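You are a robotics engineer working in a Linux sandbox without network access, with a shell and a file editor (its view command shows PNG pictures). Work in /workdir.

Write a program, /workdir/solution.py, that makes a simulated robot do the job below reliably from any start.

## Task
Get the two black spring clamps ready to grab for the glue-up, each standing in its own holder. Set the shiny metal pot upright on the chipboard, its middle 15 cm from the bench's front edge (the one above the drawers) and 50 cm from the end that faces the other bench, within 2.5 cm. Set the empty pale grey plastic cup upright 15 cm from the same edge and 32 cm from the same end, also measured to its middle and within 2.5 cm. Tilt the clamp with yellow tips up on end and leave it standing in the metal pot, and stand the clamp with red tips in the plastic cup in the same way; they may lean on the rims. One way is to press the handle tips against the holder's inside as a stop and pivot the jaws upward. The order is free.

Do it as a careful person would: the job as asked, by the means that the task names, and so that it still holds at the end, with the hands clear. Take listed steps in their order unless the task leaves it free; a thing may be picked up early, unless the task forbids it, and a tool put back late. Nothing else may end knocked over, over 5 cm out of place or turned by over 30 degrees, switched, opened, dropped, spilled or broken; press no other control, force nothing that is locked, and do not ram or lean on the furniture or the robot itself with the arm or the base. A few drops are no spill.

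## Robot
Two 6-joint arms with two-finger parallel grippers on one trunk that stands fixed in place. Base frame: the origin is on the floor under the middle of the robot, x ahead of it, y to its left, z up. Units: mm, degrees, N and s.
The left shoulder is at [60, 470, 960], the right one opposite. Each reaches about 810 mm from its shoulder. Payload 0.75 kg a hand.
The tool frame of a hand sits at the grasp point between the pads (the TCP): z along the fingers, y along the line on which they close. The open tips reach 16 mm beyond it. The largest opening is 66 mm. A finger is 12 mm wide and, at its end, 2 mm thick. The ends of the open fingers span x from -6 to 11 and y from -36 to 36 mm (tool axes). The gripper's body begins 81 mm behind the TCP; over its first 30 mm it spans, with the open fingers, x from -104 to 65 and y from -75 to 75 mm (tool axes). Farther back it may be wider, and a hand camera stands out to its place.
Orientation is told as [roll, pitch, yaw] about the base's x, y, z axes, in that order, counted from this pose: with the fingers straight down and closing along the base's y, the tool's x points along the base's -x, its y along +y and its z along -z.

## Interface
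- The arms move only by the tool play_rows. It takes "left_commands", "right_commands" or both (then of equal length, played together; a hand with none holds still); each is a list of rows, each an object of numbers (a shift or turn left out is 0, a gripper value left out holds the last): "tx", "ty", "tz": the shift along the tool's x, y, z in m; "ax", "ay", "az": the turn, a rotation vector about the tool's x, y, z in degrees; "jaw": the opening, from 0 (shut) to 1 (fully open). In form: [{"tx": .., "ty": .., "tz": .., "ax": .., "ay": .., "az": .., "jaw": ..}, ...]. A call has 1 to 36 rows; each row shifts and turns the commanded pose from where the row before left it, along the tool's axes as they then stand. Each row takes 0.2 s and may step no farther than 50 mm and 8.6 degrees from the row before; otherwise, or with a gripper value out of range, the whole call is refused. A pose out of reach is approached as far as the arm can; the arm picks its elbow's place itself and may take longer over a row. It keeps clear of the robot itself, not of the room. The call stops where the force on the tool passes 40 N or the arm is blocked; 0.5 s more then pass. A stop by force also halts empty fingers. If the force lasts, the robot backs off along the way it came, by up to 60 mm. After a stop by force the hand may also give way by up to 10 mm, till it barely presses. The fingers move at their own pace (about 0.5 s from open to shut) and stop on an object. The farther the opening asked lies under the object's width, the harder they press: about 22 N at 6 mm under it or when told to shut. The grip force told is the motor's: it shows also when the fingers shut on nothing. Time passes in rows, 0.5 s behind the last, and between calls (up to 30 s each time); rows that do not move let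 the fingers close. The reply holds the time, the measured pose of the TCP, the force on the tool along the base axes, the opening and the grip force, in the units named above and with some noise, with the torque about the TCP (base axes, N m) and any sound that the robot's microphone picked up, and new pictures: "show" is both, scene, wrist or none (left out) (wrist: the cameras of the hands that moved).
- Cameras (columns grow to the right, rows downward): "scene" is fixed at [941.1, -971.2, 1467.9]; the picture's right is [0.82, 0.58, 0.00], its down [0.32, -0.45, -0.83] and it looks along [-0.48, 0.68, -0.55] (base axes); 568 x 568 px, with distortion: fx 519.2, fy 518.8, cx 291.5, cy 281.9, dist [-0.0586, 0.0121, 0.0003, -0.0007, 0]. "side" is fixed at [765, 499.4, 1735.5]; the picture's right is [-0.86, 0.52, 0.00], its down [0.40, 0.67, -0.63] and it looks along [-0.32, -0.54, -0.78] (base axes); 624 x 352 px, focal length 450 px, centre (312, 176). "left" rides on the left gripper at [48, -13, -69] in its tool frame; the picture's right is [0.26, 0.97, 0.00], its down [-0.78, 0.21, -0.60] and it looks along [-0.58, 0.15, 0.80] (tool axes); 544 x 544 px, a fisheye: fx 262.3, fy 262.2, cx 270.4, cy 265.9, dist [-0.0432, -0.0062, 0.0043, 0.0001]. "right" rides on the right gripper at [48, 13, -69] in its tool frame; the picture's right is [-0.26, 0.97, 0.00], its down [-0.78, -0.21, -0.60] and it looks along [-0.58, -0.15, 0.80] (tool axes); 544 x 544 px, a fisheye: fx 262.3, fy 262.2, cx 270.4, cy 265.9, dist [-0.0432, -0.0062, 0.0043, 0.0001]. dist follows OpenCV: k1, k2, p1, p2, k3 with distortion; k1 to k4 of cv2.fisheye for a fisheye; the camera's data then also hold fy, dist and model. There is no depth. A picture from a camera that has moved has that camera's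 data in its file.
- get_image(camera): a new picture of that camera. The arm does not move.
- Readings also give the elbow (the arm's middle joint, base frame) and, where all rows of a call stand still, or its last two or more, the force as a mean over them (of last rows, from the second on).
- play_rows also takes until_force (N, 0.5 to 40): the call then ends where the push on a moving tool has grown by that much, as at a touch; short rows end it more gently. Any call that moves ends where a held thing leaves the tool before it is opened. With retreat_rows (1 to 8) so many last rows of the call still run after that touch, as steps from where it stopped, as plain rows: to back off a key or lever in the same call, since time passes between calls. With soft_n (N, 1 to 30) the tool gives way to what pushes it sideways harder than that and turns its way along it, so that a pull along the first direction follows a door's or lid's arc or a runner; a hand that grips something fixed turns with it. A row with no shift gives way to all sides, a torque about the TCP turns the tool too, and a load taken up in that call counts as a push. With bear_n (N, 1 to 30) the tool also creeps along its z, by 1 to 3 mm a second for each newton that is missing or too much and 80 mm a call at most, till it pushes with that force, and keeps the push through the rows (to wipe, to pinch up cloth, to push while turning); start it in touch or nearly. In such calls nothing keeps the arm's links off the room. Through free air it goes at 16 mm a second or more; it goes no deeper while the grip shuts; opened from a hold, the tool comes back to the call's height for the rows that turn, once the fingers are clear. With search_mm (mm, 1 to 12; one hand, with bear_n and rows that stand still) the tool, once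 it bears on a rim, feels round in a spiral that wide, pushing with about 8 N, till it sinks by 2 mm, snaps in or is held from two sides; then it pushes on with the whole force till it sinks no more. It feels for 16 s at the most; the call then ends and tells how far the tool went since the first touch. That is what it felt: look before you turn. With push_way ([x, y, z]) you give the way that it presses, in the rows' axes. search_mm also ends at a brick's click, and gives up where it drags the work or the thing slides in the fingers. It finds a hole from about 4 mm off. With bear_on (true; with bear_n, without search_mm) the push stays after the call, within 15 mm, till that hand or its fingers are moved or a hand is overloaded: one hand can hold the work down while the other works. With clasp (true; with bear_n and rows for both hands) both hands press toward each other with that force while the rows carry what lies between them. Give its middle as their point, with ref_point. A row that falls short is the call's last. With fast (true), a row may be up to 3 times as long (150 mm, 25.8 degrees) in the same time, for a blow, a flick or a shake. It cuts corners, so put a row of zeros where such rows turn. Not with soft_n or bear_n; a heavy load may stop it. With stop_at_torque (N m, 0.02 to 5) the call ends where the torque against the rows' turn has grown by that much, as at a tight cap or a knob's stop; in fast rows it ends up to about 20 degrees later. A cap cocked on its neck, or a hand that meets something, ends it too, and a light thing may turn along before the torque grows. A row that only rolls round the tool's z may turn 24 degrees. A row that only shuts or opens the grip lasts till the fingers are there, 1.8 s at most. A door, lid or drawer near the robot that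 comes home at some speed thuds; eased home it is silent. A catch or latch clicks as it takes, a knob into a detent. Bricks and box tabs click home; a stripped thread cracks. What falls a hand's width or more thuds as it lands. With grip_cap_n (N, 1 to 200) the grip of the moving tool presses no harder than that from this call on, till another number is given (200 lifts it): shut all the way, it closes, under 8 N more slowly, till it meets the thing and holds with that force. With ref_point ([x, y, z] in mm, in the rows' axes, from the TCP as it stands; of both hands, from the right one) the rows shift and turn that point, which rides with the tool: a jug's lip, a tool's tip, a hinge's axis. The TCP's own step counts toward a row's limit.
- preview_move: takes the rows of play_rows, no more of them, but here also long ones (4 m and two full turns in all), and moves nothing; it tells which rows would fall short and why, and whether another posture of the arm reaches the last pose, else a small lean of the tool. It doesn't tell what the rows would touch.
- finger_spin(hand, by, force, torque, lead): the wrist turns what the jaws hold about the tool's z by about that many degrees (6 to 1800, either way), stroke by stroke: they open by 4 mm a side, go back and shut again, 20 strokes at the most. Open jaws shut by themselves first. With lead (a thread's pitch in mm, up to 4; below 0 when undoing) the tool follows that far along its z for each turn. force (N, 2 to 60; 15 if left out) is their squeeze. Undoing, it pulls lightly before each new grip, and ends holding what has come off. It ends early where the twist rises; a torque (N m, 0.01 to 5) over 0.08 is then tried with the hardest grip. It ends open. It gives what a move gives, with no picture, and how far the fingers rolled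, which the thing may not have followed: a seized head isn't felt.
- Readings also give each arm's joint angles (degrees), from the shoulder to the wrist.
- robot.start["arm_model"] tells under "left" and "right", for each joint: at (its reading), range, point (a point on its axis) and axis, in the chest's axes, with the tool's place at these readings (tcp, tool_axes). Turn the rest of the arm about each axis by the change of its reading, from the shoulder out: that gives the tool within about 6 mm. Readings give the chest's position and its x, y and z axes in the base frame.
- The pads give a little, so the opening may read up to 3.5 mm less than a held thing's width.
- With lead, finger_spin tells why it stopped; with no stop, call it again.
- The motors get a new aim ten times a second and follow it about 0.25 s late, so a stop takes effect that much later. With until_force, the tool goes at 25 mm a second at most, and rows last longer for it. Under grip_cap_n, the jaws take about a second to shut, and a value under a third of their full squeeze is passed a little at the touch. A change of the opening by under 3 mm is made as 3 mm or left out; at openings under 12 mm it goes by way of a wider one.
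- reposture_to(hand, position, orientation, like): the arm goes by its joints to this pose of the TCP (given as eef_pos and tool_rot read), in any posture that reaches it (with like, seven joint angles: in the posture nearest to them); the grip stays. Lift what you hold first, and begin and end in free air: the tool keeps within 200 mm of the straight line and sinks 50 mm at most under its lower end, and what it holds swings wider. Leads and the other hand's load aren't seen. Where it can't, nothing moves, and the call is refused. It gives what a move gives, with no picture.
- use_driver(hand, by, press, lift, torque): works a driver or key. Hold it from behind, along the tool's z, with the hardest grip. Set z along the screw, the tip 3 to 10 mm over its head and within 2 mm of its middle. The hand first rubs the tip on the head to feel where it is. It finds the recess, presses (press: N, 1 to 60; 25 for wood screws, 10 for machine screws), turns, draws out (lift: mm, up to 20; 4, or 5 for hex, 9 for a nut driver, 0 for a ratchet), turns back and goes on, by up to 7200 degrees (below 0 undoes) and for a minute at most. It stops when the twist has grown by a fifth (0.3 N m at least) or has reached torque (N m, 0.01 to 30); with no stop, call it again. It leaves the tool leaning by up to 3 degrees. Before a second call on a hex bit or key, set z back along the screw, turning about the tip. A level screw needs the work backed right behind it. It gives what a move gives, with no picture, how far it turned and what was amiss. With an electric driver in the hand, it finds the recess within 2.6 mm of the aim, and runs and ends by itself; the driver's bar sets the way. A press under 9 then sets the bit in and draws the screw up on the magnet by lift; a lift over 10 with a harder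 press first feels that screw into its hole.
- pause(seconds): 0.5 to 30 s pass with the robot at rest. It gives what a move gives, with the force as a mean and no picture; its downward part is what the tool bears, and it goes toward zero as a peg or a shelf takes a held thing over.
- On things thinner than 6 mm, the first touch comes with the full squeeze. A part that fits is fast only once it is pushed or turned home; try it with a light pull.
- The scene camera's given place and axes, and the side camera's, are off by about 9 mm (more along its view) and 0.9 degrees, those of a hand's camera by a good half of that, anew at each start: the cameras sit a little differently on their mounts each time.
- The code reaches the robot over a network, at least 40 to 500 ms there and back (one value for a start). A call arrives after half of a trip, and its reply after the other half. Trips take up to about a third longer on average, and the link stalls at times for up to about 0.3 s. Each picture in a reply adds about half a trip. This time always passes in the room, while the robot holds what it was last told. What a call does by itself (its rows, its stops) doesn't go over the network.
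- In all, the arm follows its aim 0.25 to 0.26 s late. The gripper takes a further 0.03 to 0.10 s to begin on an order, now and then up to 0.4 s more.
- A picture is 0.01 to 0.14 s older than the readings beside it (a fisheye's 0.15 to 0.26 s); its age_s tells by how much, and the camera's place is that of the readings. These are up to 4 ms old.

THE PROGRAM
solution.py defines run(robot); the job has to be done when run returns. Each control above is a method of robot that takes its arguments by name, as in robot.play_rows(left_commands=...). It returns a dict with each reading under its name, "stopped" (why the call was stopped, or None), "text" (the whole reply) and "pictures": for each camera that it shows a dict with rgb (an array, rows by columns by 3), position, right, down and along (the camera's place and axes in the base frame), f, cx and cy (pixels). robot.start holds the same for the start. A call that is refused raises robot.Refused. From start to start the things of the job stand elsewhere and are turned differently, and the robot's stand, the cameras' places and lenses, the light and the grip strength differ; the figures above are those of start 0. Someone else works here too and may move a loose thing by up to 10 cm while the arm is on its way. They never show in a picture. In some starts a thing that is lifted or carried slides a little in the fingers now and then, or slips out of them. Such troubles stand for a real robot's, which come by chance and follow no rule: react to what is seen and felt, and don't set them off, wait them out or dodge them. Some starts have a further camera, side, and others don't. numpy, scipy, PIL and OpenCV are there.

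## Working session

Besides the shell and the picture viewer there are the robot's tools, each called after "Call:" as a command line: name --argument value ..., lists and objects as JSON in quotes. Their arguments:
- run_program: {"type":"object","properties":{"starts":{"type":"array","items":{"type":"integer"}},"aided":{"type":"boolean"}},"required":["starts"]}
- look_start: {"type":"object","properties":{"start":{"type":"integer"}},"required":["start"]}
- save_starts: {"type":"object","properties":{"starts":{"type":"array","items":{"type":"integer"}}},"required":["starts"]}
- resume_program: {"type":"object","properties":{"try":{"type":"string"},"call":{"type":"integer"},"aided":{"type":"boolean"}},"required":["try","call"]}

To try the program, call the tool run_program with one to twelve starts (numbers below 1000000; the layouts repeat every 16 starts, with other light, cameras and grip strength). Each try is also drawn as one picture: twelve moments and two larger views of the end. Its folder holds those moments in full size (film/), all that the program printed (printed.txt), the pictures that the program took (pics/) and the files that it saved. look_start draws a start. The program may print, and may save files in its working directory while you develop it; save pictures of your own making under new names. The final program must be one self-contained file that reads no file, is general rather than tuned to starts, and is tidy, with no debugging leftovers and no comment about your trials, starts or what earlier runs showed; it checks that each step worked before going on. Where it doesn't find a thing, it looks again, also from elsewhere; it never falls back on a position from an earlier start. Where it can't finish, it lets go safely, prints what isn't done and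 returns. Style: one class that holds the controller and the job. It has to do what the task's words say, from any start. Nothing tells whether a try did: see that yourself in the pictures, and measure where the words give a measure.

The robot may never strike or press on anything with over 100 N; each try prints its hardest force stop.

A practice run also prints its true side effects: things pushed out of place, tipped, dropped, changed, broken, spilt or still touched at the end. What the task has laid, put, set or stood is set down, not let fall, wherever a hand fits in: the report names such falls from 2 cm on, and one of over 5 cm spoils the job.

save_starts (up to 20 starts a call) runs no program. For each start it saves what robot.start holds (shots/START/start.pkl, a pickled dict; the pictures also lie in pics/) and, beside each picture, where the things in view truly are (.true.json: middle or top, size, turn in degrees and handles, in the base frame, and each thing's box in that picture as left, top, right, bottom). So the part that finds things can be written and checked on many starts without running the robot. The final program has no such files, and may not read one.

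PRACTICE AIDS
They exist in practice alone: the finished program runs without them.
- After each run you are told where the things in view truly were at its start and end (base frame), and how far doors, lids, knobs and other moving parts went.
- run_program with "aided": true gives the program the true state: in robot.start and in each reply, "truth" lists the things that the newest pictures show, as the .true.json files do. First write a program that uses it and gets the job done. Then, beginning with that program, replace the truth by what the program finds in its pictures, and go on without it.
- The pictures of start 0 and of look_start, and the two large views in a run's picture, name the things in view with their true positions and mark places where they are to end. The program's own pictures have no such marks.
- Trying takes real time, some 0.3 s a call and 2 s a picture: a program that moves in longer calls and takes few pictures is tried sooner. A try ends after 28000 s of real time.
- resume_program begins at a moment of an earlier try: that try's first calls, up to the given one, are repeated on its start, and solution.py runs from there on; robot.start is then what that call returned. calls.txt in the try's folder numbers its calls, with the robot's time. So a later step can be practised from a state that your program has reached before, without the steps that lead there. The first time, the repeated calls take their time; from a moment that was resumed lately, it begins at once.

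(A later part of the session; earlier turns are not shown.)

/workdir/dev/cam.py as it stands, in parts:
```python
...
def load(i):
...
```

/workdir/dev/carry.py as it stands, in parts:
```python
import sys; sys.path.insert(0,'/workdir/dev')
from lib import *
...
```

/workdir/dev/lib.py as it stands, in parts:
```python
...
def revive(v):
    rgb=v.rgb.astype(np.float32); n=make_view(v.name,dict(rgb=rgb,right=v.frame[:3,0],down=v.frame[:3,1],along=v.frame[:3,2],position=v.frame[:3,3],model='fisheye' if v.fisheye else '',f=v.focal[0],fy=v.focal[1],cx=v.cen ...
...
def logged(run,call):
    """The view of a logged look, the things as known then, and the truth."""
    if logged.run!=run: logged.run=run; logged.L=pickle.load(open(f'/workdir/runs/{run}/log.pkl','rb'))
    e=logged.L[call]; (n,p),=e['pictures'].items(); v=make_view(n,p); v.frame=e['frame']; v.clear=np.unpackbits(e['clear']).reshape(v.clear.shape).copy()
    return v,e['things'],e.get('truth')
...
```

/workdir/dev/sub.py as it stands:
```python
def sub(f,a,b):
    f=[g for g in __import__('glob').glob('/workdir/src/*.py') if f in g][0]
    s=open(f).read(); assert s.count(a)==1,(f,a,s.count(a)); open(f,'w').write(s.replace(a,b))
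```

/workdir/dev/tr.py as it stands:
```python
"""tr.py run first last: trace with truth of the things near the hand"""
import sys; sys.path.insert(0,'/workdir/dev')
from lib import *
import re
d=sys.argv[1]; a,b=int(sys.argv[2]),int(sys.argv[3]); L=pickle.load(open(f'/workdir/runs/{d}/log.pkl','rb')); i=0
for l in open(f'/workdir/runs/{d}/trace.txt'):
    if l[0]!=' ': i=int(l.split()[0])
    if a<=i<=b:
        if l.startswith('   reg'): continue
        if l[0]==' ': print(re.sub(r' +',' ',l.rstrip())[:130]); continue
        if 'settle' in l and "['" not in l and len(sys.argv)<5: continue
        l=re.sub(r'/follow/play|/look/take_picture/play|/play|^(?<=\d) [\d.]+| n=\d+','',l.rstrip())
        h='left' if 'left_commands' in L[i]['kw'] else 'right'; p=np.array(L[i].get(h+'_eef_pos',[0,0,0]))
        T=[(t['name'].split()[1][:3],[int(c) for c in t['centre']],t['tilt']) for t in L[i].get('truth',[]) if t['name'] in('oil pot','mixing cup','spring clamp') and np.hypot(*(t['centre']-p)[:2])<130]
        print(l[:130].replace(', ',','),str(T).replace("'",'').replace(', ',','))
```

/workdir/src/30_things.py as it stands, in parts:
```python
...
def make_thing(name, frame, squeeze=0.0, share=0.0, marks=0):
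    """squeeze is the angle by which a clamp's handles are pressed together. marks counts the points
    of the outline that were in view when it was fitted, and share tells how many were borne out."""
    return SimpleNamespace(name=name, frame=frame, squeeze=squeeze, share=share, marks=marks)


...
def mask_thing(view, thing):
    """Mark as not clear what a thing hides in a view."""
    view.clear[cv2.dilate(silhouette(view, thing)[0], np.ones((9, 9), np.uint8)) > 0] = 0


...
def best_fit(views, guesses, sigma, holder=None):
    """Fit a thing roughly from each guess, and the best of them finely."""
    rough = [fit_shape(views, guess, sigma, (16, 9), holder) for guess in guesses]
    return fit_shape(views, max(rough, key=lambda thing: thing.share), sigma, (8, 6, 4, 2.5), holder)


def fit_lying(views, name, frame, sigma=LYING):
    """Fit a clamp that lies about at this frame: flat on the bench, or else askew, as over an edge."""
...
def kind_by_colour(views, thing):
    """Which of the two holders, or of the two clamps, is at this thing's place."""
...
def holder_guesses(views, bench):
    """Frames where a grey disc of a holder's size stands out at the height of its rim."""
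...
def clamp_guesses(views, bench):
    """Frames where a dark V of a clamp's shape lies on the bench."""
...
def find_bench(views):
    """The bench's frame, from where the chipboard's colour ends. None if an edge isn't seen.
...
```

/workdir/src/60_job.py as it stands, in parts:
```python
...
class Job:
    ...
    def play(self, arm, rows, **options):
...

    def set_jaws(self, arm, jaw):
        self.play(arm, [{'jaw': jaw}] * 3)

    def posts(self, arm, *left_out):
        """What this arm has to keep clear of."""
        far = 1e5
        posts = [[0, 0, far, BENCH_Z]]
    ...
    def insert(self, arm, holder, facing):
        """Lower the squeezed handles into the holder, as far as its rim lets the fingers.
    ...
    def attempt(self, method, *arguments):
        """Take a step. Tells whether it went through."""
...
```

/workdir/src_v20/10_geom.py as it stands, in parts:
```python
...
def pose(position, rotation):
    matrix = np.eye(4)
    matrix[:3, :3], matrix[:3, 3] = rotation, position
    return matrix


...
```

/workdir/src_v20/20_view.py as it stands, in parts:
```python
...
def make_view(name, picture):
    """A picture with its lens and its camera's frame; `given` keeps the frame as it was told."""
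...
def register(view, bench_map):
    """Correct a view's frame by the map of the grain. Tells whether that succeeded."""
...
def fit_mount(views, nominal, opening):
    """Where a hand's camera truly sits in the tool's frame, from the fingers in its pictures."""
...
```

Call:
run_program --starts '[56,60,57,61]' --aided true

```text
start 56: the program ran to its end; ended at 307 s after 163 calls; force stops 0; side effects: none; picture: runs/022_start56/film.png
truly, at the start (base frame, mm): oil pot middle [510.0, -381.0, 890.0], turned 156.0 degrees; chipboard outfeed top [435.0, -205.0, 860.0], turned 90.0 degrees; mixing cup middle [484.0, 235.0, 890.0], turned -116.0 degrees; spring clamp middle [379.0, -376.0, 873.0], turned -91.0 degrees; spring clamp middle [348.0, 172.0, 872.0], turned 90.0 degrees; short lattice strip middle [622.0, 13.0, 862.0], turned 88.0 degrees
truly, at the end (base frame, mm): oil pot middle [440.0, -149.0, 890.0], turned -172.0 degrees; chipboard outfeed top [435.0, -205.0, 860.0], turned 90.0 degrees; mixing cup middle [439.0, 33.0, 890.0], turned -145.0 degrees; spring clamp middle [439.0, -128.0, 940.0], turned 119.0 degrees; spring clamp middle [445.0, 53.0, 940.0], turned 114.0 degrees; pencil middle [666.0, -546.0, 864.0], turned 152.0 degrees; short lattice strip middle [676.0, -310.0, 867.0], turned 90.0 degrees; short lattice strip middle [711.0, -310.0, 867.0], turned 90.0 degrees
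truly, parts that move: top bench drawer slides from 0 (shut) to 380 (open) mm: 0 at the start, 0 to 0 on the way, 0 at the end
/workdir/runs/022_start56
{'offgoal': ['pot', [-40, -40]]}
survey
place_holder pot
Setback: the metal pot is not where it was.
place_holder pot
place_holder cup
stand_clamp yellow
place_holder pot
stand_clamp red
look_for pot
Both clamps stand in their holders.

start 60: the program ran to its end; ended at 371 s after 188 calls; force stops 0; side effects: none; picture: runs/022_start60/film.png
truly, at the start (base frame, mm): oil pot middle [465.0, -144.0, 890.0], turned -173.0 degrees; chipboard outfeed top [385.0, -155.0, 860.0], turned 90.0 degrees; mixing cup middle [481.0, 56.0, 890.0], turned 47.0 degrees; spring clamp middle [296.0, -284.0, 873.0], turned 134.0 degrees; spring clamp middle [344.0, 338.0, 872.0], turned -17.0 degrees; short lattice strip middle [572.0, 63.0, 862.0], turned 88.0 degrees; short lattice strip middle [613.0, 73.0, 862.0], turned 94.0 degrees; short lattice strip middle [654.0, 64.0, 862.0], turned 94.0 degrees; sanding block middle [630.0, 245.0, 875.0], turned -174.0 degrees
truly, at the end (base frame, mm): oil pot middle [384.0, -96.0, 890.0], turned -172.0 degrees; chipboard outfeed top [385.0, -155.0, 860.0], turned 90.0 degrees; mixing cup middle [388.0, 80.0, 890.0], turned 50.0 degrees; spring clamp middle [363.0, -93.0, 940.0], turned -161.0 degrees; spring clamp middle [410.0, 78.0, 940.0], turned 43.0 degrees; pencil middle [616.0, -496.0, 864.0], turned 152.0 degrees; glue dish middle [660.0, 335.0, 879.0], turned 90.0 degrees; short lattice strip middle [626.0, -260.0, 867.0], turned 90.0 degrees; sanding block middle [630.0, 245.0, 875.0], turned -174.0 degrees; short lattice strip middle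 [661.0, -260.0, 867.0], turned 90.0 degrees
truly, parts that move: top bench drawer slides from 0 (shut) to 380 (open) mm: 0 at the start, 0 to 0 on the way, 0 at the end
/workdir/runs/022_start60
{'offgoal': ['cup', [50, 40]]}
survey
look_for cup
place_holder pot
place_holder cup
stand_clamp yellow
Setback: the clamp with yellow tips is not where it was.
stand_clamp yellow
Setback: the right arm cannot reach that far.
stand_clamp yellow
stand_clamp yellow
stand_clamp red
look_for pot
place_holder cup
look_for pot
Both clamps stand in their holders.

start 57: the program ran to its end; ended at 1208 s after 443 calls; force stops 0; side effects: spare pot tipped; picture: runs/022_start57/film.png
truly, at the start (base frame, mm): oil pot middle [444.0, -238.0, 890.0], turned -178.0 degrees; chipboard outfeed top [385.0, -205.0, 860.0], turned 90.0 degrees; mixing cup middle [460.0, 231.0, 890.0], turned -157.0 degrees; spring clamp middle [370.0, -356.0, 873.0], turned -35.0 degrees; spring clamp middle [324.0, 237.0, 872.0], turned -95.0 degrees; short lattice strip middle [572.0, 13.0, 862.0], turned 88.0 degrees; short lattice strip middle [613.0, 23.0, 862.0], turned 94.0 degrees; short lattice strip middle [626.0, -310.0, 867.0], turned 90.0 degrees; sanding block middle [630.0, 195.0, 875.0], turned -174.0 degrees
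truly, at the end (base frame, mm): oil pot middle [395.0, -155.0, 890.0], turned -179.0 degrees; chipboard outfeed top [385.0, -205.0, 860.0], turned 90.0 degrees; mixing cup middle [461.0, 175.0, 903.0], turned 110.0 degrees; spring clamp middle [404.0, -135.0, 940.0], turned 103.0 degrees; spring clamp middle [397.0, 156.0, 873.0], turned -151.0 degrees; pencil middle [616.0, -546.0, 864.0], turned 152.0 degrees; short lattice strip middle [626.0, -310.0, 867.0], turned 90.0 degrees; short lattice strip middle [661.0, -310.0, 867.0], turned 90.0 degrees; glue dish middle [660.0, 285.0, 879.0], turned 90.0 degrees; sanding block middle [630.0, 195.0, 875.0], turned -174.0 degrees; short lattice strip middle [695.0, -310.0, 867.0], turned 90.0 degrees
truly, parts that move: top bench drawer slides from 0 (shut) to 380 (open) mm: 0 at the start, 0 to 0 on the way, 0 at the end
/workdir/runs/022_start57
{'drop': {'yellow': 0.5, 'red': 0.8}}
survey
place_holder pot
Setback: the metal pot is not where it was.
place_holder pot
place_holder cup
stand_clamp yellow
Setback: injected drop.
Setback: the clamp with yellow tips is not in the hand.
look_for yellow
stand_clamp yellow
Setback: the metal pot is not where it was.
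look_for pot
shift_clamp yellow
place_holder pot
stand_clamp yellow
stand_clamp red
Setback: injected drop.
Setback: the clamp with red tips is not in the hand.
look_for red
look_for red
stand_clamp red
Setback: the plastic cup is not where it was.
look_for cup
look_for cup
look_for cup
shift_clamp red
Setback: the plastic cup is not where it was.
look_for cup
look_for cup
look_for cup
look_for cup
look_for cup
look_for cup
look_for cup
shift_clamp red
Setback: the plastic cup is not where it was.
look_for cup
look_for cup
look_for cup
look_for cup
look_for cup
look_for cup
look_for cup
shift_clamp red
place_holder cup
Setback: the plastic cup is not where it was.
look_for cup
look_for cup
look_for cup
look_for cup
look_for cup
look_for cup
look_for cup
look_for cup
look_for cup
look_for cup
look_for cup
look_for cup
Not done: the plastic cup is not seen at its place; the clamp with red tips is not seen standing in the plastic cup.

start 61: the program ran to its end; ended at 703 s after 390 calls; force stops 1, the hardest at 40 N; side effects: none; picture: runs/022_start61/film.png
truly, at the start (base frame, mm): oil pot middle [428.0, -169.0, 890.0], turned 40.0 degrees; chipboard outfeed top [385.0, -105.0, 860.0], turned 90.0 degrees; mixing cup middle [490.0, 263.0, 890.0], turned 82.0 degrees; spring clamp middle [349.0, -284.0, 873.0], turned 167.0 degrees; spring clamp middle [301.0, 264.0, 872.0], turned 179.0 degrees; short lattice strip middle [572.0, 113.0, 862.0], turned 89.0 degrees; short lattice strip middle [613.0, 123.0, 862.0], turned 94.0 degrees; short lattice strip middle [626.0, -210.0, 867.0], turned 90.0 degrees
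truly, at the end (base frame, mm): oil pot middle [391.0, -39.0, 890.0], turned 43.0 degrees; chipboard outfeed top [385.0, -105.0, 860.0], turned 90.0 degrees; mixing cup middle [392.0, 130.0, 890.0], turned 30.0 degrees; spring clamp middle [369.0, -43.0, 940.0], turned -122.0 degrees; spring clamp middle [410.0, 121.0, 941.0], turned -6.0 degrees; pencil middle [616.0, -445.0, 864.0], turned 152.0 degrees; glue dish middle [660.0, 385.0, 879.0], turned 90.0 degrees; sanding block middle [630.0, 295.0, 875.0], turned -174.0 degrees; glue brush middle [665.0, 250.0, 865.0], turned 178.0 degrees; short lattice strip middle [626.0, -210.0, 867.0], turned 90.0 degrees
/workdir/runs/022_start61
{'drop': {'yellow': 0.75, 'red': 0.6}}
survey
place_holder pot
place_holder cup
stand_clamp yellow
Setback: injected drop.
Setback: the clamp with yellow tips is not in the hand.
look_for yellow
stand_clamp yellow
Setback: the clamp with yellow tips has moved.
stand_clamp yellow
stand_clamp yellow
stand_clamp red
Setback: injected drop.
Setback: the clamp with red tips is not in the hand.
look_for red
stand_clamp red
stand_clamp red
Setback: the plastic cup is not where it was.
Setback: the left arm stopped short (stopped in row 1 (left hand): the force on the tool passed its limit at 40 N (the readings are from after the stop); the commanded pose is now the measured one).
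look_for cup
look_for red
place_holder cup
stand_clamp red
Setback: the left arm stopped short (stopped in row 24 (left hand): the held thing left the tool; the commanded pose is now the measured one).
Setback: the clamp with red tips is not in the hand.
look_for red
stand_clamp red
stand_clamp red
Setback: the plastic cup is not where it was.
look_for cup
place_holder cup
stand_clamp red
Setback: the clamp with red tips has moved.
stand_clamp red
look_for pot
Both clamps stand in their holders.
```

```bash
cd /workdir && export OMP_NUM_THREADS=1 OPENBLAS_NUM_THREADS=1 && ls runs | wc -l; grep -c "" /dev/null; grep -l "left the tool\|not in the hand\|slid in\|not properly" runs/*/printed.txt; echo; grep -h -B1 "left the tool" runs/*/trace.txt | grep -v "^   " | cut -c1-170; grep -n "recover" runs/022_start60/trace.txt | cut -c1-120;  grep -n "passed its limit" runs/022_start61/trace.txt | cut -c1-150
```

```text
67
0
runs/015_start19/printed.txt
runs/016_start33/printed.txt
runs/017_start33/printed.txt
runs/017_start42/printed.txt
runs/017_start46/printed.txt
runs/017_start47/printed.txt
runs/018_start42/printed.txt
runs/020_start54/printed.txt
runs/020_start56/printed.txt
runs/020_start57/printed.txt
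runs/021_start54/printed.txt
runs/021_start57/printed.txt
runs/021_start59/printed.txt
runs/022_start57/printed.txt
runs/022_start61/printed.txt

80 162.4 stand_clamp/travel/go/follow/play r n=28 [298.8, -235.1, 907.9] F=[3.2, 3.8, 1.2] w=0.0  ['stopped in row 5 (right hand): the held thing left the tool; the comma
--
136 263.1 stand_clamp/travel/go/follow/play l n=29 [297.7, 276.1, 934.2] F=[3.6, -2.3, 2.6] w=0.0  ['stopped in row 8 (left hand): the held thing left the tool; the comma
--
60 134.6 set_down/travel/go/follow/play r n=10 [261.9, -336.5, 905.1] F=[1.0, 0.9, -0.3] w=0.0  ['stopped in row 5 (right hand): the held thing left the tool; the command
--
145 282.2 stand_clamp/travel/go/follow/play l n=29 [212.6, 188.9, 935.0] F=[1.3, -1.2, 1.5] w=0.0  ['stopped in row 10 (left hand): the held thing left the tool; the comm
--
353 874.7 stand_clamp/pick/draw_in/follow/play l n=7 [407.6, 226.5, 891.1] F=[-11.3, 10.2, 0.8] w=64.4  
354 880.9 stand_clamp/travel/go/follow/play l n=33 [434.1, 115.4, 1008.9] F=[3.5, -1.1, 0.9] w=34.3  ['stopped in row 25 (left hand): the held thing left the tool; the co
--
451 957.7 stand_clamp/pick/draw_in/follow/play l n=7 [407.1, 227.1, 887.6] F=[-11.5, 10.5, 0.4] w=64.7  
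452 961.4 stand_clamp/travel/go/follow/play l n=33 [414.7, 195.3, 930.2] F=[-2.0, 2.1, -1.1] w=17.9  ['stopped in row 9 (left hand): the held thing left the tool; the com
--
279 499.5 travel/go/follow/p/play l n=32 [390.0, 161.8, 1007.9] F=[-1.7, -0.6, -0.4] w=0.0  ['stopped in row 24 (left hand): the held thing left the tool; the commanded p
94:60 136.7 recover/rise/move/follow/play r n=9 [295.0, -261.2, 977.1] F=[1.2, 1.0, -7.8] w=65.9  
104:66 153.9 recover/rise/move/follow/play r n=10 [334.8, -339.7, 982.9] F=[2.5, 1.5, -9.4] w=65.9  
345:238 425.3 recover/release/set_jaws/p/play l n=3 [407.7, 273.2, 879.1] F=[1.2, 0.5, 1.6] w=65.3  ['stopped in row 1 (left hand): the force on the t
```

```bash
cd /workdir && export OMP_NUM_THREADS=1 OPENBLAS_NUM_THREADS=1 && python3 dev/tr.py 022_start60 56 67 all | cut -c1-190; echo; python3 dev/tr.py 022_start61 232 241 | cut -c1-200; echo;  python3 dev/tr.py 022_start61 274 282 | cut -c1-200; grep -A9 "^274 " runs/022_start61/trace.txt | head -3 | cut -c1-100
```

```text
56 129.3 pick/travel/go r [291.6,-258.9,945.7] F=[1.1,0.6,6.8] w=65.9 [(cla,[296,-284,873],2)]
57 130.1 pick/locate r [291.5,-259.0,945.5] F=[1.6,0.4,5.9] w=65.9 [(cla,[296,-284,873],2)]
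 fit yellow [ 304.5 -265.3 873.9] 89 0.0 0.92 267
58 132.2 take/pick/move r [295.2,-260.8,910.9] F=[0.0,1.1,6.4] w=65.9 [(cla,[362,-351,873],2)]
59 133.0 pick/locate r [295.2,-261.0,910.7] F=[-0.7,0.9,6.5] w=65.9 [(cla,[362,-351,873],2)]
 fit yellow [ 315.4 -268.6 872.7] 92 -0.0 0.03 330
 fit yellow [ 341.9 -338.4 872.6] 90 -0.0 0.88 282
60 136.7 recover/rise/move r [295.0,-261.2,977.1] F=[1.2,1.0,-7.8] w=65.9 [(cla,[362,-351,873],2)]
61 144.9 pick/travel/go r [328.5,-325.1,948.3] F=[10.5,6.3,0.9] w=65.9 [(cla,[362,-351,873],2)]
62 147.1 pick/travel/go r [336.8,-341.6,951.3] F=[10.8,5.8,1.1] w=65.9 [(cla,[362,-351,873],2)]
63 147.8 pick/locate r [336.7,-341.7,951.2] F=[10.2,6.4,0.4] w=65.9 [(cla,[362,-351,873],2)]
 fit yellow [ 342.2 -337.6 873.4] 89 0.0 0.93 266
64 150.1 take/pick/move r [337.9,-341.3,914.1] F=[0.7,-2.9,7.6] w=65.9 [(cla,[362,-351,873],2)]
65 150.8 pick/locate r [337.5,-341.1,912.7] F=[0.5,-1.6,4.4] w=65.9 [(cla,[362,-351,873],2)]
 fit yellow [ 342.1 -337.7 873.2] 89 0.0 0.91 337
66 153.9 recover/rise/move r [334.8,-339.7,982.9] F=[2.5,1.5,-9.4] w=65.9 [(cla,[362,-351,873],2)]
67 161.2 pick/travel/go r [347.0,-330.1,953.8] F=[-10.4,-5.0,-4.3] w=65.9 [(cla,[362,-351,873],2)]

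232 406.1 check_load/look/take_picture/p l [405.7,272.1,879.2] F=[0.3,-0.7,5.4] w=52.8 [(cla,[406,258,872],2)]
 load red [ 0.3 -0.7 0.5 0. -0.1 -0.4] [-27. 0.1 -2.9] 22.1 0.89 424 29.4
233 413.5 travel/go/follow/p l [387.1,129.5,989.8] F=[1.9,-0.5,5.4] w=52.8 [(cup,[388,91,890],0),(cla,[417,129,1006],89)]
234 414.4 check_load/look/take_picture/p l [386.9,129.5,989.0] F=[1.1,-0.3,4.9] w=52.8 [(cup,[388,91,890],0),(cla,[417,129,1006],89)]
 load red [-0. -0.4 1.6 1.5 0.3 -0.7] [-28.5 0.3 -3.3] 22.9 0.77 434 29.2
 fit cup [398. 116.9 867.6] 89 -0.0 0.2 61
235 415.4 check_load/look/take_picture/p l [386.8,129.6,988.7] F=[0.2,-0.3,4.2] w=52.8 [(cup,[388,91,890],0),(cla,[417,129,1005],89)]
 load red [ 0. 0. 0. -0. -0. -0.] [-28.5 0.3 -3.3] 23.0 0.77 433 28.9
236 422.7 travel/go/follow/p l [408.5,274.4,892.9] F=[1.7,-0.5,5.5] w=52.8 [(cla,[409,259,886],3)]
237 424.4 put_back/move/follow/p l [408.0,272.7,879.3] F=[-0.8,-1.4,12.4] w=52.8 [(cla,[409,258,872],1)]
238 425.3 recover/release/set_jaws/p l [407.7,273.2,879.1] F=[1.2,0.5,1.6] w=65.3  ['stopped in row 1 (left hand): the force o [(cla,[412,258,872],2)]
239 428.8 rise/move/follow/p l [408.7,275.9,981.8] F=[0.9,-0.5,-8.9] w=65.7 [(cla,[411,258,872],2)]
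240 432.3 travel/go/follow/p l [392.1,184.4,1086.4] F=[3.8,-3.0,-2.2] w=65.7 [(cup,[388,91,890],0),(cla,[411,258,872],2)]
241 433.2 look_for/look/take_picture/p l [392.1,184.4,1086.6] F=[4.2,-2.9,-1.9] w=65.7 [(cup,[388,91,890],0),(cla,[411,258,872],2)]
 fit cup [392.4 118.4 859.5] 90 0.0 0.14 45
 fit cup [385.2 90. 860.2] 90 -0.0 0.94 49
 fit red [390.8 270.4 873. ] 90 0.0 0.36 18
 fit red [377.3 131.9 955.6] 26 6.5 0.53 121

277 492.5 take/pick/set_jaws/p l [412.4,274.4,881.5] F=[-5.9,5.4,3.7] w=52.8 [(cla,[413,260,872],1)]
278 493.3 check_load/look/take_picture/p l [412.6,274.8,881.4] F=[-5.1,4.1,4.5] w=52.8 [(cla,[413,260,872],1)]
 load red [-1. -1.4 -0.3 -0.9 -0.8 -1. ] [-28.3 0.1 -0.8] 22.4 0.88 427 27.8
279 499.5 travel/go/follow/p l [390.0,161.8,1007.9] F=[-1.7,-0.6,-0.4] w=0.0  ['stopped in row 24 (left hand): the held thing  [(cup,[369,62,890],0),(cla,[414,147,903],30)]
280 500.3 check_load/look/take_picture/p l [390.1,161.8,1008.0] F=[-2.2,-0.1,-0.7] w=0.0 [(cup,[369,62,890],0),(cla,[414,147,903],30)]
281 502.1 recover/release/set_jaws/p l [389.6,162.1,1007.8] F=[-1.4,-0.1,0.0] w=65.7 [(cup,[369,62,890],0),(cla,[414,147,903],30)]
282 504.4 release/move/follow/p l [390.9,162.1,1033.2] F=[0.7,-2.0,-7.6] w=65.7 [(cup,[369,62,890],0),(cla,[414,147,903],30)]
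274 489.2 settle/move/follow/p/play l n=1 [409.4, 276.9, 879.8] F=[9.1, -7.3, -6.4] w=65.7  
275 490.1 settle/move/follow/p/play l n=1 [409.9, 277.7, 881.5] F=[5.3, -4.1, -6.1] w=65.7  
276 491.0 settle/move/follow/p/play l n=1 [412.0, 274.9, 881.9] F=[-4.3, 4.3, 3.8] w=66.0  
```

```bash
cd /workdir && export OMP_NUM_THREADS=1 OPENBLAS_NUM_THREADS=1 && python3 - <<'EOF'
import sys; sys.path.insert(0,'/workdir/dev')
from sub import sub
sub('60_','''    def set_jaws(self, arm, jaw):
        self.play(arm, [{'jaw': jaw}] * 3)
''','''    def set_jaws(self, arm, jaw):
        """A stop by force halts the fingers, so they are told once more after it."""
        rows = [{'jaw': jaw}] * 3
        if not self.attempt(self.play, arm, rows):
            self.play(arm, rows)
''')
s=open('dev/faults.py').read()
s+='''    if spec.get('noside'): j.fixed_cameras=['scene']
'''
open('dev/faults.py','w').write(s)
EOF
cat > /tmp/fz.py <<'EOF'
import sys,warnings; sys.path.insert(0,'/workdir/dev')
warnings.simplefilter('error')
from lib import *
print(np.__version__, np.unique([],axis=0))
v,things,truth=logged('021_start54',42)
J=pickle.load(open('/workdir/runs/021_start54/job.pkl','rb')); bench=J['bench']
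def blank(val):
    p=dict(logged.L[42]['pictures']['left']); p['rgb']=np.full_like(p['rgb'],val); w=make_view('left',p); w.frame=v.frame; return w
for w in (v,blank(0),blank(255),blank(120)):
    for n in ('pot','red'):
        for p in ([5000,0,860],[-3000,0,860],[400,300,3000],v.frame[:3,3]):
            t=make_thing(n,pose(p,np.eye(3)))
            r=best_fit([w],[t],UPRIGHT if n=='pot' else ASKEW); kind_by_colour([w],r); mask_thing(revive(w),r)
            if n=='red': fit_lying([w],n,t.frame); best_fit([w],[t],STANDING,things['cup'])
    print(len(holder_guesses([w],bench)),len(clamp_guesses([w],bench)),find_bench([w]) is None, register(w,(np.zeros(MAP_SIZE,np.float32),)*2), fit_mount([w],J['arms']['left'].mount,66) is None)
EOF
python3 /tmp/fz.py; cat > dev/faults.json <<'EOF'
{"62":{"noside":1},"63":{"noside":1},"64":{"noside":1},"65":{"noside":1},"66":{"noside":1},"67":{"noside":1},"68":{"noside":1},"69":{"noside":1}}
EOF
```

```text
2.3.5 []Exception ignored in: <_io.FileIO name='/workdir/src/10_geom.py' mode='rb' closefd=True>
Traceback (most recent call last):
  File "/workdir/dev/lib.py", line 2, in <genexpr>
    exec(''.join(open(f).read() for f in sorted(glob.glob('/workdir/src/[1-8]*.py'))))
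ResourceWarning: unclosed file <_io.TextIOWrapper name='/workdir/src/10_geom.py' mode='r' encoding='UTF-8'>
Exception ignored in: <_io.FileIO name='/workdir/src/20_view.py' mode='rb' closefd=True>
Traceback (most recent call last):
  File "/workdir/dev/lib.py", line 2, in <genexpr>
    exec(''.join(open(f).read() for f in sorted(glob.glob('/workdir/src/[1-8]*.py'))))
ResourceWarning: unclosed file <_io.TextIOWrapper name='/workdir/src/20_view.py' mode='r' encoding='UTF-8'>
Exception ignored in: <_io.FileIO name='/workdir/src/30_things.py' mode='rb' closefd=True>
Traceback (most recent call last):
  File "/workdir/dev/lib.py", line 2, in <genexpr>
    exec(''.join(open(f).read() for f in sorted(glob.glob('/workdir/src/[1-8]*.py'))))
ResourceWarning: unclosed file <_io.TextIOWrapper name='/workdir/src/30_things.py' mode='r' encoding='UTF-8'>
Exception ignored in: <_io.FileIO name='/workdir/src/40_arm.py' mode='rb' closefd=True>
Traceback (most recent call last):
  File "/workdir/dev/lib.py", line 2, in <genexpr>
    exec(''.join(open(f).read() for f in sorted(glob.glob('/workdir/src/[1-8]*.py'))))
ResourceWarning: unclosed file <_io.TextIOWrapper name='/workdir/src/40_arm.py' mode='r' encoding='UTF-8'>
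Exception ignored in: <_io.FileIO name='/workdir/src/50_plan.py' mode='rb' closefd=True>
Traceback (most recent call last):
  File "/workdir/dev/lib.py", line 2, in <genexpr>
    exec(''.join(open(f).read() for f in sorted(glob.glob('/workdir/src/[1-8]*.py'))))
ResourceWarning: unclosed file <_io.TextIOWrapper name='/workdir/src/50_plan.py' mode='r' encoding='UTF-8'>
Exception ignored in: <_io.FileIO name='/workdir/src/60_job.py' mode='rb' closefd=True>
Traceback (most recent call last):
  File "/workdir/dev/lib.py", line 2, in <genexpr>
    exec(''.join(open(f).read() for f in sorted(glob.glob('/workdir/src/[1-8]*.py'))))
ResourceWarning: unclosed file <_io.TextIOWrapper name='/workdir/src/60_job.py' mode='r' encoding='UTF-8'>
Exception ignored in: <_io.FileIO name='/workdir/runs/021_start54/log.pkl' mode='rb' closefd=True>
Traceback (most recent call last):
  File "/workdir/dev/lib.py", line 36, in logged
    if logged.run!=run: logged.run=run; logged.L=pickle.load(open(f'/workdir/runs/{run}/log.pkl','rb'))
ResourceWarning: unclosed file <_io.BufferedReader name='/workdir/runs/021_start54/log.pkl'>
Exception ignored in: <_io.FileIO name='/workdir/runs/021_start54/job.pkl' mode='rb' closefd=True>
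Traceback (most recent call last):
  File "/tmp/fz.py", line 6, in <module>
    J=pickle.load(open('/workdir/runs/021_start54/job.pkl','rb')); bench=J['bench']
ResourceWarning: unclosed file <_io.BufferedReader name='/workdir/runs/021_start54/job.pkl'>
Traceback (most recent call last):
  File "/tmp/fz.py", line 14, in <module>
    if n=='red': fit_lying([w],n,t.frame); best_fit([w],[t],STANDING,things['cup'])
                                           ~~~~~~~~^^^^^^^^^^^^^^^^^^^^^^^^^^^^^^^^
  File "<string>", line 534, in best_fit
  File "<string>", line 509, in fit_shape
  File "<string>", line 486, in outline
  File "<string>", line 494, in behind_wall
RuntimeWarning: divide by zero encountered in divide
```

Call:
run_program --starts '[62,63,64,65,66,67,68,69]' --aided true

```text
start 62: the program ran to its end; ended at 301 s after 156 calls; force stops 0; side effects: none; picture: runs/023_start62/film.png
truly, at the start (base frame, mm): oil pot middle [385.0, -146.0, 890.0], turned -114.0 degrees; chipboard outfeed top [335.0, -105.0, 860.0], turned 90.0 degrees; mixing cup middle [443.0, 377.0, 890.0], turned -119.0 degrees; spring clamp middle [311.0, -307.0, 873.0], turned -150.0 degrees; spring clamp middle [229.0, 221.0, 872.0], turned -80.0 degrees; short lattice strip middle [522.0, 113.0, 862.0], turned 88.0 degrees; short lattice strip middle [563.0, 123.0, 862.0], turned 94.0 degrees; sanding block middle [580.0, 295.0, 875.0], turned -174.0 degrees; glue brush middle [615.0, 250.0, 865.0], turned 178.0 degrees; short lattice strip middle [604.0, 114.0, 862.0], turned 94.0 degrees; pencil middle [621.0, 215.0, 864.0], turned 174.0 degrees; short lattice strip middle [576.0, -210.0, 867.0], turned 90.0 degrees; short lattice strip middle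 [645.0, 120.0, 862.0], turned 91.0 degrees; short lattice strip middle [611.0, -210.0, 867.0], turned 90.0 degrees; glue dish middle [610.0, 385.0, 879.0], turned 90.0 degrees; long lattice strip middle [654.0, 12.0, 862.0], turned -178.0 degrees
truly, at the end (base frame, mm): oil pot middle [340.0, -50.0, 890.0], turned -121.0 degrees; chipboard outfeed top [335.0, -105.0, 860.0], turned 90.0 degrees; mixing cup middle [340.0, 132.0, 890.0], turned -154.0 degrees; spring clamp middle [318.0, -49.0, 941.0], turned -163.0 degrees; spring clamp middle [359.0, 122.0, 940.0], turned 4.0 degrees; pencil middle [566.0, -446.0, 864.0], turned 152.0 degrees; glue dish middle [610.0, 385.0, 879.0], turned 90.0 degrees; sanding block middle [580.0, 295.0, 875.0], turned -174.0 degrees; glue brush middle [615.0, 250.0, 865.0], turned 178.0 degrees; short lattice strip middle [576.0, -210.0, 867.0], turned 90.0 degrees; pencil middle [621.0, 215.0, 864.0], turned 174.0 degrees; short lattice strip middle [611.0, -210.0, 867.0], turned 90.0 degrees; scorched stile middle [705.0, -315.0, 866.0], turned 92.0 degrees
truly, parts that move: top bench drawer slides from 0 (shut) to 380 (open) mm: 0 at the start, 0 to 0 on the way, 0 at the end
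/workdir/runs/023_start62
{'noside': 1}
survey
place_holder pot
place_holder cup
stand_clamp yellow
stand_clamp red
Setback: the left arm stopped short (stopped in row 4 (left hand): the held thing left the tool; the commanded pose is now the measured one).
Setback: the clamp with red tips is not in the hand.
look_for red
stand_clamp red
stand_clamp red
look_for pot
Both clamps stand in their holders.

start 63: the program ran to its end; ended at 336 s after 163 calls; force stops 0; side effects: none; picture: runs/023_start63/film.png
truly, at the start (base frame, mm): oil pot middle [454.0, -276.0, 890.0], turned -24.0 degrees; chipboard outfeed top [385.0, -155.0, 860.0], turned 90.0 degrees; mixing cup middle [472.0, 332.0, 890.0], turned 165.0 degrees; spring clamp middle [304.0, -366.0, 873.0], turned -135.0 degrees; spring clamp middle [310.0, 210.0, 872.0], turned -19.0 degrees; short lattice strip middle [572.0, 63.0, 862.0], turned 89.0 degrees; short lattice strip middle [613.0, 73.0, 862.0], turned 94.0 degrees; pencil middle [616.0, -495.0, 864.0], turned 152.0 degrees
truly, at the end (base frame, mm): oil pot middle [387.0, -102.0, 890.0], turned -2.0 degrees; chipboard outfeed top [385.0, -155.0, 860.0], turned 90.0 degrees; mixing cup middle [388.0, 80.0, 890.0], turned 139.0 degrees; spring clamp middle [383.0, -81.0, 941.0], turned 148.0 degrees; spring clamp middle [410.0, 75.0, 940.0], turned 39.0 degrees; pencil middle [616.0, -495.0, 864.0], turned 152.0 degrees; short lattice strip middle [626.0, -260.0, 867.0], turned 90.0 degrees; glue dish middle [660.0, 335.0, 879.0], turned 90.0 degrees; sanding block middle [630.0, 245.0, 875.0], turned -174.0 degrees; short lattice strip middle [661.0, -260.0, 867.0], turned 90.0 degrees; short lattice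 strip middle [696.0, -260.0, 867.0], turned 90.0 degrees
/workdir/runs/023_start63
{'noside': 1}
survey
place_holder pot
Setback: the metal pot is not where it was.
look_for pot
place_holder pot
place_holder cup
stand_clamp yellow
stand_clamp red
stand_clamp red
look_for pot
Both clamps stand in their holders.

start 64: the program ran to its end; ended at 305 s after 185 calls; force stops 0; side effects: none; picture: runs/023_start64/film.png
truly, at the start (base frame, mm): oil pot middle [508.0, -195.0, 890.0], turned -154.0 degrees; chipboard outfeed top [435.0, -205.0, 860.0], turned 90.0 degrees; mixing cup middle [512.0, 89.0, 890.0], turned 66.0 degrees; spring clamp middle [328.0, -227.0, 873.0], turned 98.0 degrees; spring clamp middle [400.0, 272.0, 872.0], turned -87.0 degrees; short lattice strip middle [622.0, 13.0, 862.0], turned 88.0 degrees
truly, at the end (base frame, mm): oil pot middle [440.0, -151.0, 890.0], turned -152.0 degrees; chipboard outfeed top [435.0, -205.0, 860.0], turned 90.0 degrees; mixing cup middle [440.0, 24.0, 890.0], turned 61.0 degrees; spring clamp middle [425.0, -182.0, 935.0], turned -84.0 degrees; spring clamp middle [463.0, 39.0, 939.0], turned 70.0 degrees; pencil middle [666.0, -546.0, 864.0], turned 152.0 degrees; short lattice strip middle [676.0, -310.0, 867.0], turned 90.0 degrees
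truly, parts that move: top bench drawer slides from 0 (shut) to 380 (open) mm: 0 at the start, 0 to 0 on the way, 0 at the end
/workdir/runs/023_start64
{'noside': 1}
survey
place_holder pot
place_holder cup
stand_clamp yellow
stand_clamp yellow
stand_clamp red
look_for pot
Both clamps stand in their holders.

start 65: the program ran to its end; ended at 281 s after 115 calls; force stops 0; side effects: none; picture: runs/023_start65/film.png
truly, at the start (base frame, mm): oil pot middle [466.0, -272.0, 890.0], turned -27.0 degrees; chipboard outfeed top [385.0, -155.0, 860.0], turned 90.0 degrees; mixing cup middle [487.0, 316.0, 890.0], turned 23.0 degrees; spring clamp middle [295.0, -270.0, 873.0], turned -170.0 degrees; spring clamp middle [303.0, 278.0, 872.0], turned -164.0 degrees; short lattice strip middle [572.0, 63.0, 862.0], turned 88.0 degrees; short lattice strip middle [626.0, -260.0, 867.0], turned 90.0 degrees; short lattice strip middle [613.0, 73.0, 862.0], turned 94.0 degrees; short lattice strip middle [661.0, -260.0, 867.0], turned 90.0 degrees
truly, at the end (base frame, mm): oil pot middle [391.0, -100.0, 890.0], turned 2.0 degrees; chipboard outfeed top [385.0, -155.0, 860.0], turned 90.0 degrees; mixing cup middle [390.0, 80.0, 890.0], turned -7.0 degrees; spring clamp middle [370.0, -95.0, 940.0], turned -171.0 degrees; spring clamp middle [411.0, 83.0, 940.0], turned 46.0 degrees; pencil middle [616.0, -496.0, 864.0], turned 152.0 degrees; glue dish middle [660.0, 335.0, 879.0], turned 90.0 degrees; short lattice strip middle [626.0, -260.0, 867.0], turned 90.0 degrees; sanding block middle [630.0, 245.0, 875.0], turned -174.0 degrees; short lattice strip middle [661.0, -260.0, 867.0], turned 90.0 degrees
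/workdir/runs/023_start65
{'noside': 1}
survey
place_holder pot
place_holder cup
stand_clamp yellow
stand_clamp red
look_for pot
Both clamps stand in their holders.

start 66: the program ran to its end; ended at 332 s after 149 calls; force stops 0; side effects: none; picture: runs/023_start66/film.png
truly, at the start (base frame, mm): oil pot middle [464.0, -299.0, 890.0], turned -104.0 degrees; chipboard outfeed top [385.0, -155.0, 860.0], turned 90.0 degrees; mixing cup middle [449.0, 248.0, 890.0], turned -115.0 degrees; spring clamp middle [317.0, -256.0, 873.0], turned 71.0 degrees; spring clamp middle [292.0, 291.0, 872.0], turned 50.0 degrees; short lattice strip middle [572.0, 63.0, 862.0], turned 89.0 degrees; short lattice strip middle [613.0, 73.0, 862.0], turned 94.0 degrees
truly, at the end (base frame, mm): oil pot middle [384.0, -101.0, 890.0], turned -74.0 degrees; chipboard outfeed top [385.0, -155.0, 860.0], turned 90.0 degrees; mixing cup middle [393.0, 80.0, 890.0], turned -141.0 degrees; spring clamp middle [366.0, -114.0, 940.0], turned -105.0 degrees; spring clamp middle [391.0, 102.0, 942.0], turned 117.0 degrees; pencil middle [616.0, -495.0, 864.0], turned 152.0 degrees; glue dish middle [660.0, 335.0, 879.0], turned 90.0 degrees; short lattice strip middle [626.0, -260.0, 867.0], turned 90.0 degrees; sanding block middle [630.0, 245.0, 875.0], turned -174.0 degrees; short lattice strip middle [661.0, -260.0, 867.0], turned 90.0 degrees
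/workdir/runs/023_start66
{'noside': 1}
survey
place_holder pot
place_holder cup
stand_clamp yellow
stand_clamp yellow
stand_clamp red
look_for pot
Both clamps stand in their holders.

start 67: the program ran to its end; ended at 278 s after 128 calls; force stops 0; side effects: none; picture: runs/023_start67/film.png
truly, at the start (base frame, mm): oil pot middle [386.0, -322.0, 890.0], turned -172.0 degrees; chipboard outfeed top [335.0, -155.0, 860.0], turned 90.0 degrees; mixing cup middle [423.0, 102.0, 890.0], turned 121.0 degrees; spring clamp middle [246.0, -337.0, 873.0], turned 29.0 degrees; spring clamp middle [240.0, 196.0, 872.0], turned -95.0 degrees; short lattice strip middle [522.0, 63.0, 862.0], turned 88.0 degrees; short lattice strip middle [563.0, 73.0, 862.0], turned 94.0 degrees; short lattice strip middle [576.0, -260.0, 867.0], turned 90.0 degrees; short lattice strip middle [604.0, 64.0, 862.0], turned 94.0 degrees; short lattice strip middle [611.0, -260.0, 867.0], turned 90.0 degrees; sanding block middle [580.0, 245.0, 875.0], turned -174.0 degrees; pencil middle [621.0, 165.0, 864.0], turned 174.0 degrees; glue brush middle [615.0, 200.0, 865.0], turned 178.0 degrees; short lattice strip middle [645.0, 70.0, 862.0], turned 91.0 degrees; short lattice strip middle [645.0, -260.0, 867.0], turned 90.0 degrees; long lattice strip middle [654.0, -38.0, 862.0], turned -178.0 degrees
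truly, at the end (base frame, mm): oil pot middle [337.0, -97.0, 890.0], turned -132.0 degrees; chipboard outfeed top [335.0, -155.0, 860.0], turned 90.0 degrees; mixing cup middle [334.0, 80.0, 890.0], turned 116.0 degrees; spring clamp middle [318.0, -110.0, 940.0], turned -120.0 degrees; spring clamp middle [355.0, 73.0, 940.0], turned 23.0 degrees; pencil middle [566.0, -496.0, 864.0], turned 152.0 degrees; glue dish middle [610.0, 335.0, 879.0], turned 90.0 degrees; sanding block middle [580.0, 245.0, 875.0], turned -174.0 degrees; short lattice strip middle [576.0, -260.0, 867.0], turned 90.0 degrees; short lattice strip middle [611.0, -260.0, 867.0], turned 90.0 degrees; glue brush middle [615.0, 200.0, 865.0], turned 178.0 degrees; short lattice strip middle [645.0, -260.0, 867.0], turned 90.0 degrees; scorched stile middle [705.0, -365.0, 866.0], turned 92.0 degrees; long lattice strip middle [680.0, -277.0, 867.0], turned 180.0 degrees
/workdir/runs/023_start67
{'noside': 1}
survey
place_holder pot
place_holder cup
stand_clamp yellow
stand_clamp red
stand_clamp red
look_for pot
Both clamps stand in their holders.

start 68: the program ran to its end; ended at 248 s after 116 calls; force stops 0; side effects: none; picture: runs/023_start68/film.png
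truly, at the start (base frame, mm): oil pot middle [433.0, -157.0, 890.0], turned -25.0 degrees; chipboard outfeed top [385.0, -105.0, 860.0], turned 90.0 degrees; mixing cup middle [504.0, 167.0, 890.0], turned 19.0 degrees; spring clamp middle [306.0, -285.0, 873.0], turned 164.0 degrees; spring clamp middle [370.0, 277.0, 872.0], turned -175.0 degrees; short lattice strip middle [572.0, 113.0, 862.0], turned 88.0 degrees; short lattice strip middle [613.0, 123.0, 862.0], turned 94.0 degrees
truly, at the end (base frame, mm): oil pot middle [391.0, -48.0, 890.0], turned -25.0 degrees; chipboard outfeed top [385.0, -105.0, 860.0], turned 90.0 degrees; mixing cup middle [386.0, 124.0, 890.0], turned 16.0 degrees; spring clamp middle [370.0, -50.0, 941.0], turned -162.0 degrees; spring clamp middle [407.0, 132.0, 942.0], turned 57.0 degrees; pencil middle [616.0, -446.0, 864.0], turned 152.0 degrees; glue dish middle [660.0, 385.0, 879.0], turned 90.0 degrees; sanding block middle [630.0, 295.0, 875.0], turned -174.0 degrees; glue brush middle [665.0, 250.0, 865.0], turned 178.0 degrees; short lattice strip middle [626.0, -210.0, 867.0], turned 90.0 degrees
/workdir/runs/023_start68
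{'noside': 1}
survey
place_holder pot
place_holder cup
stand_clamp yellow
stand_clamp red
look_for pot
Both clamps stand in their holders.

start 69: the program ran to its end; ended at 238 s after 111 calls; force stops 0; side effects: none; picture: runs/023_start69/film.png
truly, at the start (base frame, mm): oil pot middle [466.0, -124.0, 890.0], turned -3.0 degrees; chipboard outfeed top [385.0, -155.0, 860.0], turned 90.0 degrees; mixing cup middle [436.0, 191.0, 890.0], turned 24.0 degrees; spring clamp middle [357.0, -374.0, 873.0], turned 149.0 degrees; spring clamp middle [274.0, 243.0, 872.0], turned 75.0 degrees; short lattice strip middle [572.0, 63.0, 862.0], turned 88.0 degrees; sanding block middle [630.0, 245.0, 875.0], turned -174.0 degrees; short lattice strip middle [613.0, 73.0, 862.0], turned 94.0 degrees; glue brush middle [665.0, 200.0, 865.0], turned 178.0 degrees; pencil middle [671.0, 165.0, 864.0], turned 174.0 degrees
truly, at the end (base frame, mm): oil pot middle [388.0, -94.0, 890.0], turned -4.0 degrees; chipboard outfeed top [385.0, -155.0, 860.0], turned 90.0 degrees; mixing cup middle [390.0, 80.0, 890.0], turned 23.0 degrees; spring clamp middle [367.0, -95.0, 940.0], turned -153.0 degrees; spring clamp middle [394.0, 101.0, 940.0], turned 107.0 degrees; pencil middle [616.0, -496.0, 864.0], turned 152.0 degrees; glue dish middle [660.0, 335.0, 879.0], turned 90.0 degrees; short lattice strip middle [626.0, -260.0, 867.0], turned 90.0 degrees; sanding block middle [630.0, 245.0, 875.0], turned -174.0 degrees; short lattice strip middle [661.0, -260.0, 867.0], turned 90.0 degrees
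/workdir/runs/023_start69
{'noside': 1}
survey
place_holder pot
place_holder cup
stand_clamp yellow
stand_clamp red
look_for pot
Both clamps stand in their holders.
```

```bash
cd /workdir && export OMP_NUM_THREADS=1 OPENBLAS_NUM_THREADS=1 && sed -i "s/warnings.simplefilter('error')/warnings.simplefilter('ignore')/" /tmp/fz.py && python3 /tmp/fz.py 2>&1 | tail; n=$(grep -n "insert" runs/023_start64/trace.txt | head -1 | cut -d: -f2 | cut -d' ' -f1); python3 dev/tr.py 023_start64 $n $((n+32)) | cut -c1-190
```

```text
2.3.5 []
1 0 True False False
2 0 True False True
2 0 True False True
2 0 True False True
114 194.8 insert/check_load r [438.3,-158.3,991.7] F=[3.8,0.6,4.3] w=54.5 [(pot,[440,-151,890],0),(cla,[421,-158,999],89)]
 load yellow [ 0. 0.2 0.7 -1.1 -0.1 0.3] [-23.8 -0.2 0. ] 20.1 0.63 465 32.7
 fit pot [ 442.2 -140.5 860. ] 90 -0.0 0.78 39
120 199.5 insert/check_load r [438.1,-154.3,992.7] F=[-7.0,-1.5,-5.3] w=54.5 [(pot,[440,-151,890],0),(cla,[421,-154,1000],91)]
 load yellow [-0. 0.1 0. 0.1 0.1 -0. ] [-23.8 -0.2 0.2] 20.0 0.64 460 32.4
 lower 44.0 [ 0.1 0.2 -2. -0. 0.1 0.1]
 lower 27 [ 0.7 0.4 -0.5 0. 0. 0.1]
 lower 4 [ 2.1 -0.3 -0.1 0.3 0.2 -0.6]
132 211.0 stand_clamp/release/set_jaws r [439.4,-152.9,931.8] F=[-1.5,-0.9,5.4] w=66.0 [(pot,[441,-149,890],0),(cla,[420,-157,940],94)]
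133 213.2 stand_clamp/release/move r [438.3,-156.0,945.2] F=[-1.5,-0.6,-8.2] w=66.0 [(pot,[440,-151,890],0),(cla,[422,-171,938],105)]
134 216.5 stand_clamp/leave/move r [453.1,-216.0,997.8] F=[-1.0,1.0,-8.4] w=66.0 [(pot,[440,-151,890],0),(cla,[424,-177,936],110)]
135 220.1 look_for/travel/go r [439.5,-207.8,1079.2] F=[-0.2,-1.6,-7.6] w=66.0 [(pot,[440,-151,890],0),(cla,[425,-182,935],114)]
136 220.9 leave/look_for r [440.1,-207.2,1080.9] F=[-1.7,-1.7,-8.5] w=66.0 [(pot,[440,-151,890],0),(cla,[425,-182,935],114)]
 fit pot [ 441.4 -145. 859.4] 89 0.0 0.9 71
 fit yellow [ 448.7 -174.2 942.2] 25 6.2 0.71 130
137 227.0 travel/park/go r [335.1,-478.3,1070.1] F=[15.2,-1.0,4.3] w=66.0 []
138 232.5 pick/travel/go l [373.2,249.4,946.7] F=[-11.8,11.6,-0.7] w=66.0 [(cla,[400,272,872],2)]
139 233.3 pick/locate l [373.1,248.4,946.6] F=[-10.4,10.2,-0.8] w=66.0 [(cla,[400,272,872],2)]
 fit red [377.1 266.6 873. ] 89 0.0 0.91 270
140 235.5 take/pick/move l [373.1,251.2,911.5] F=[-1.1,-0.4,4.3] w=66.0 [(cla,[400,272,872],2)]
141 236.2 pick/locate l [373.0,251.1,910.1] F=[-2.6,1.5,3.0] w=66.0 [(cla,[400,272,872],2)]
 fit red [377. 266.7 873. ] 89 0.0 0.89 336
146 241.3 pick/locate l [372.9,251.7,879.0] F=[-3.7,4.3,-5.8] w=66.0 [(cla,[400,272,872],2)]
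 fit red [377.1 266.3 872.9] 89 0.0 0.84 412
```

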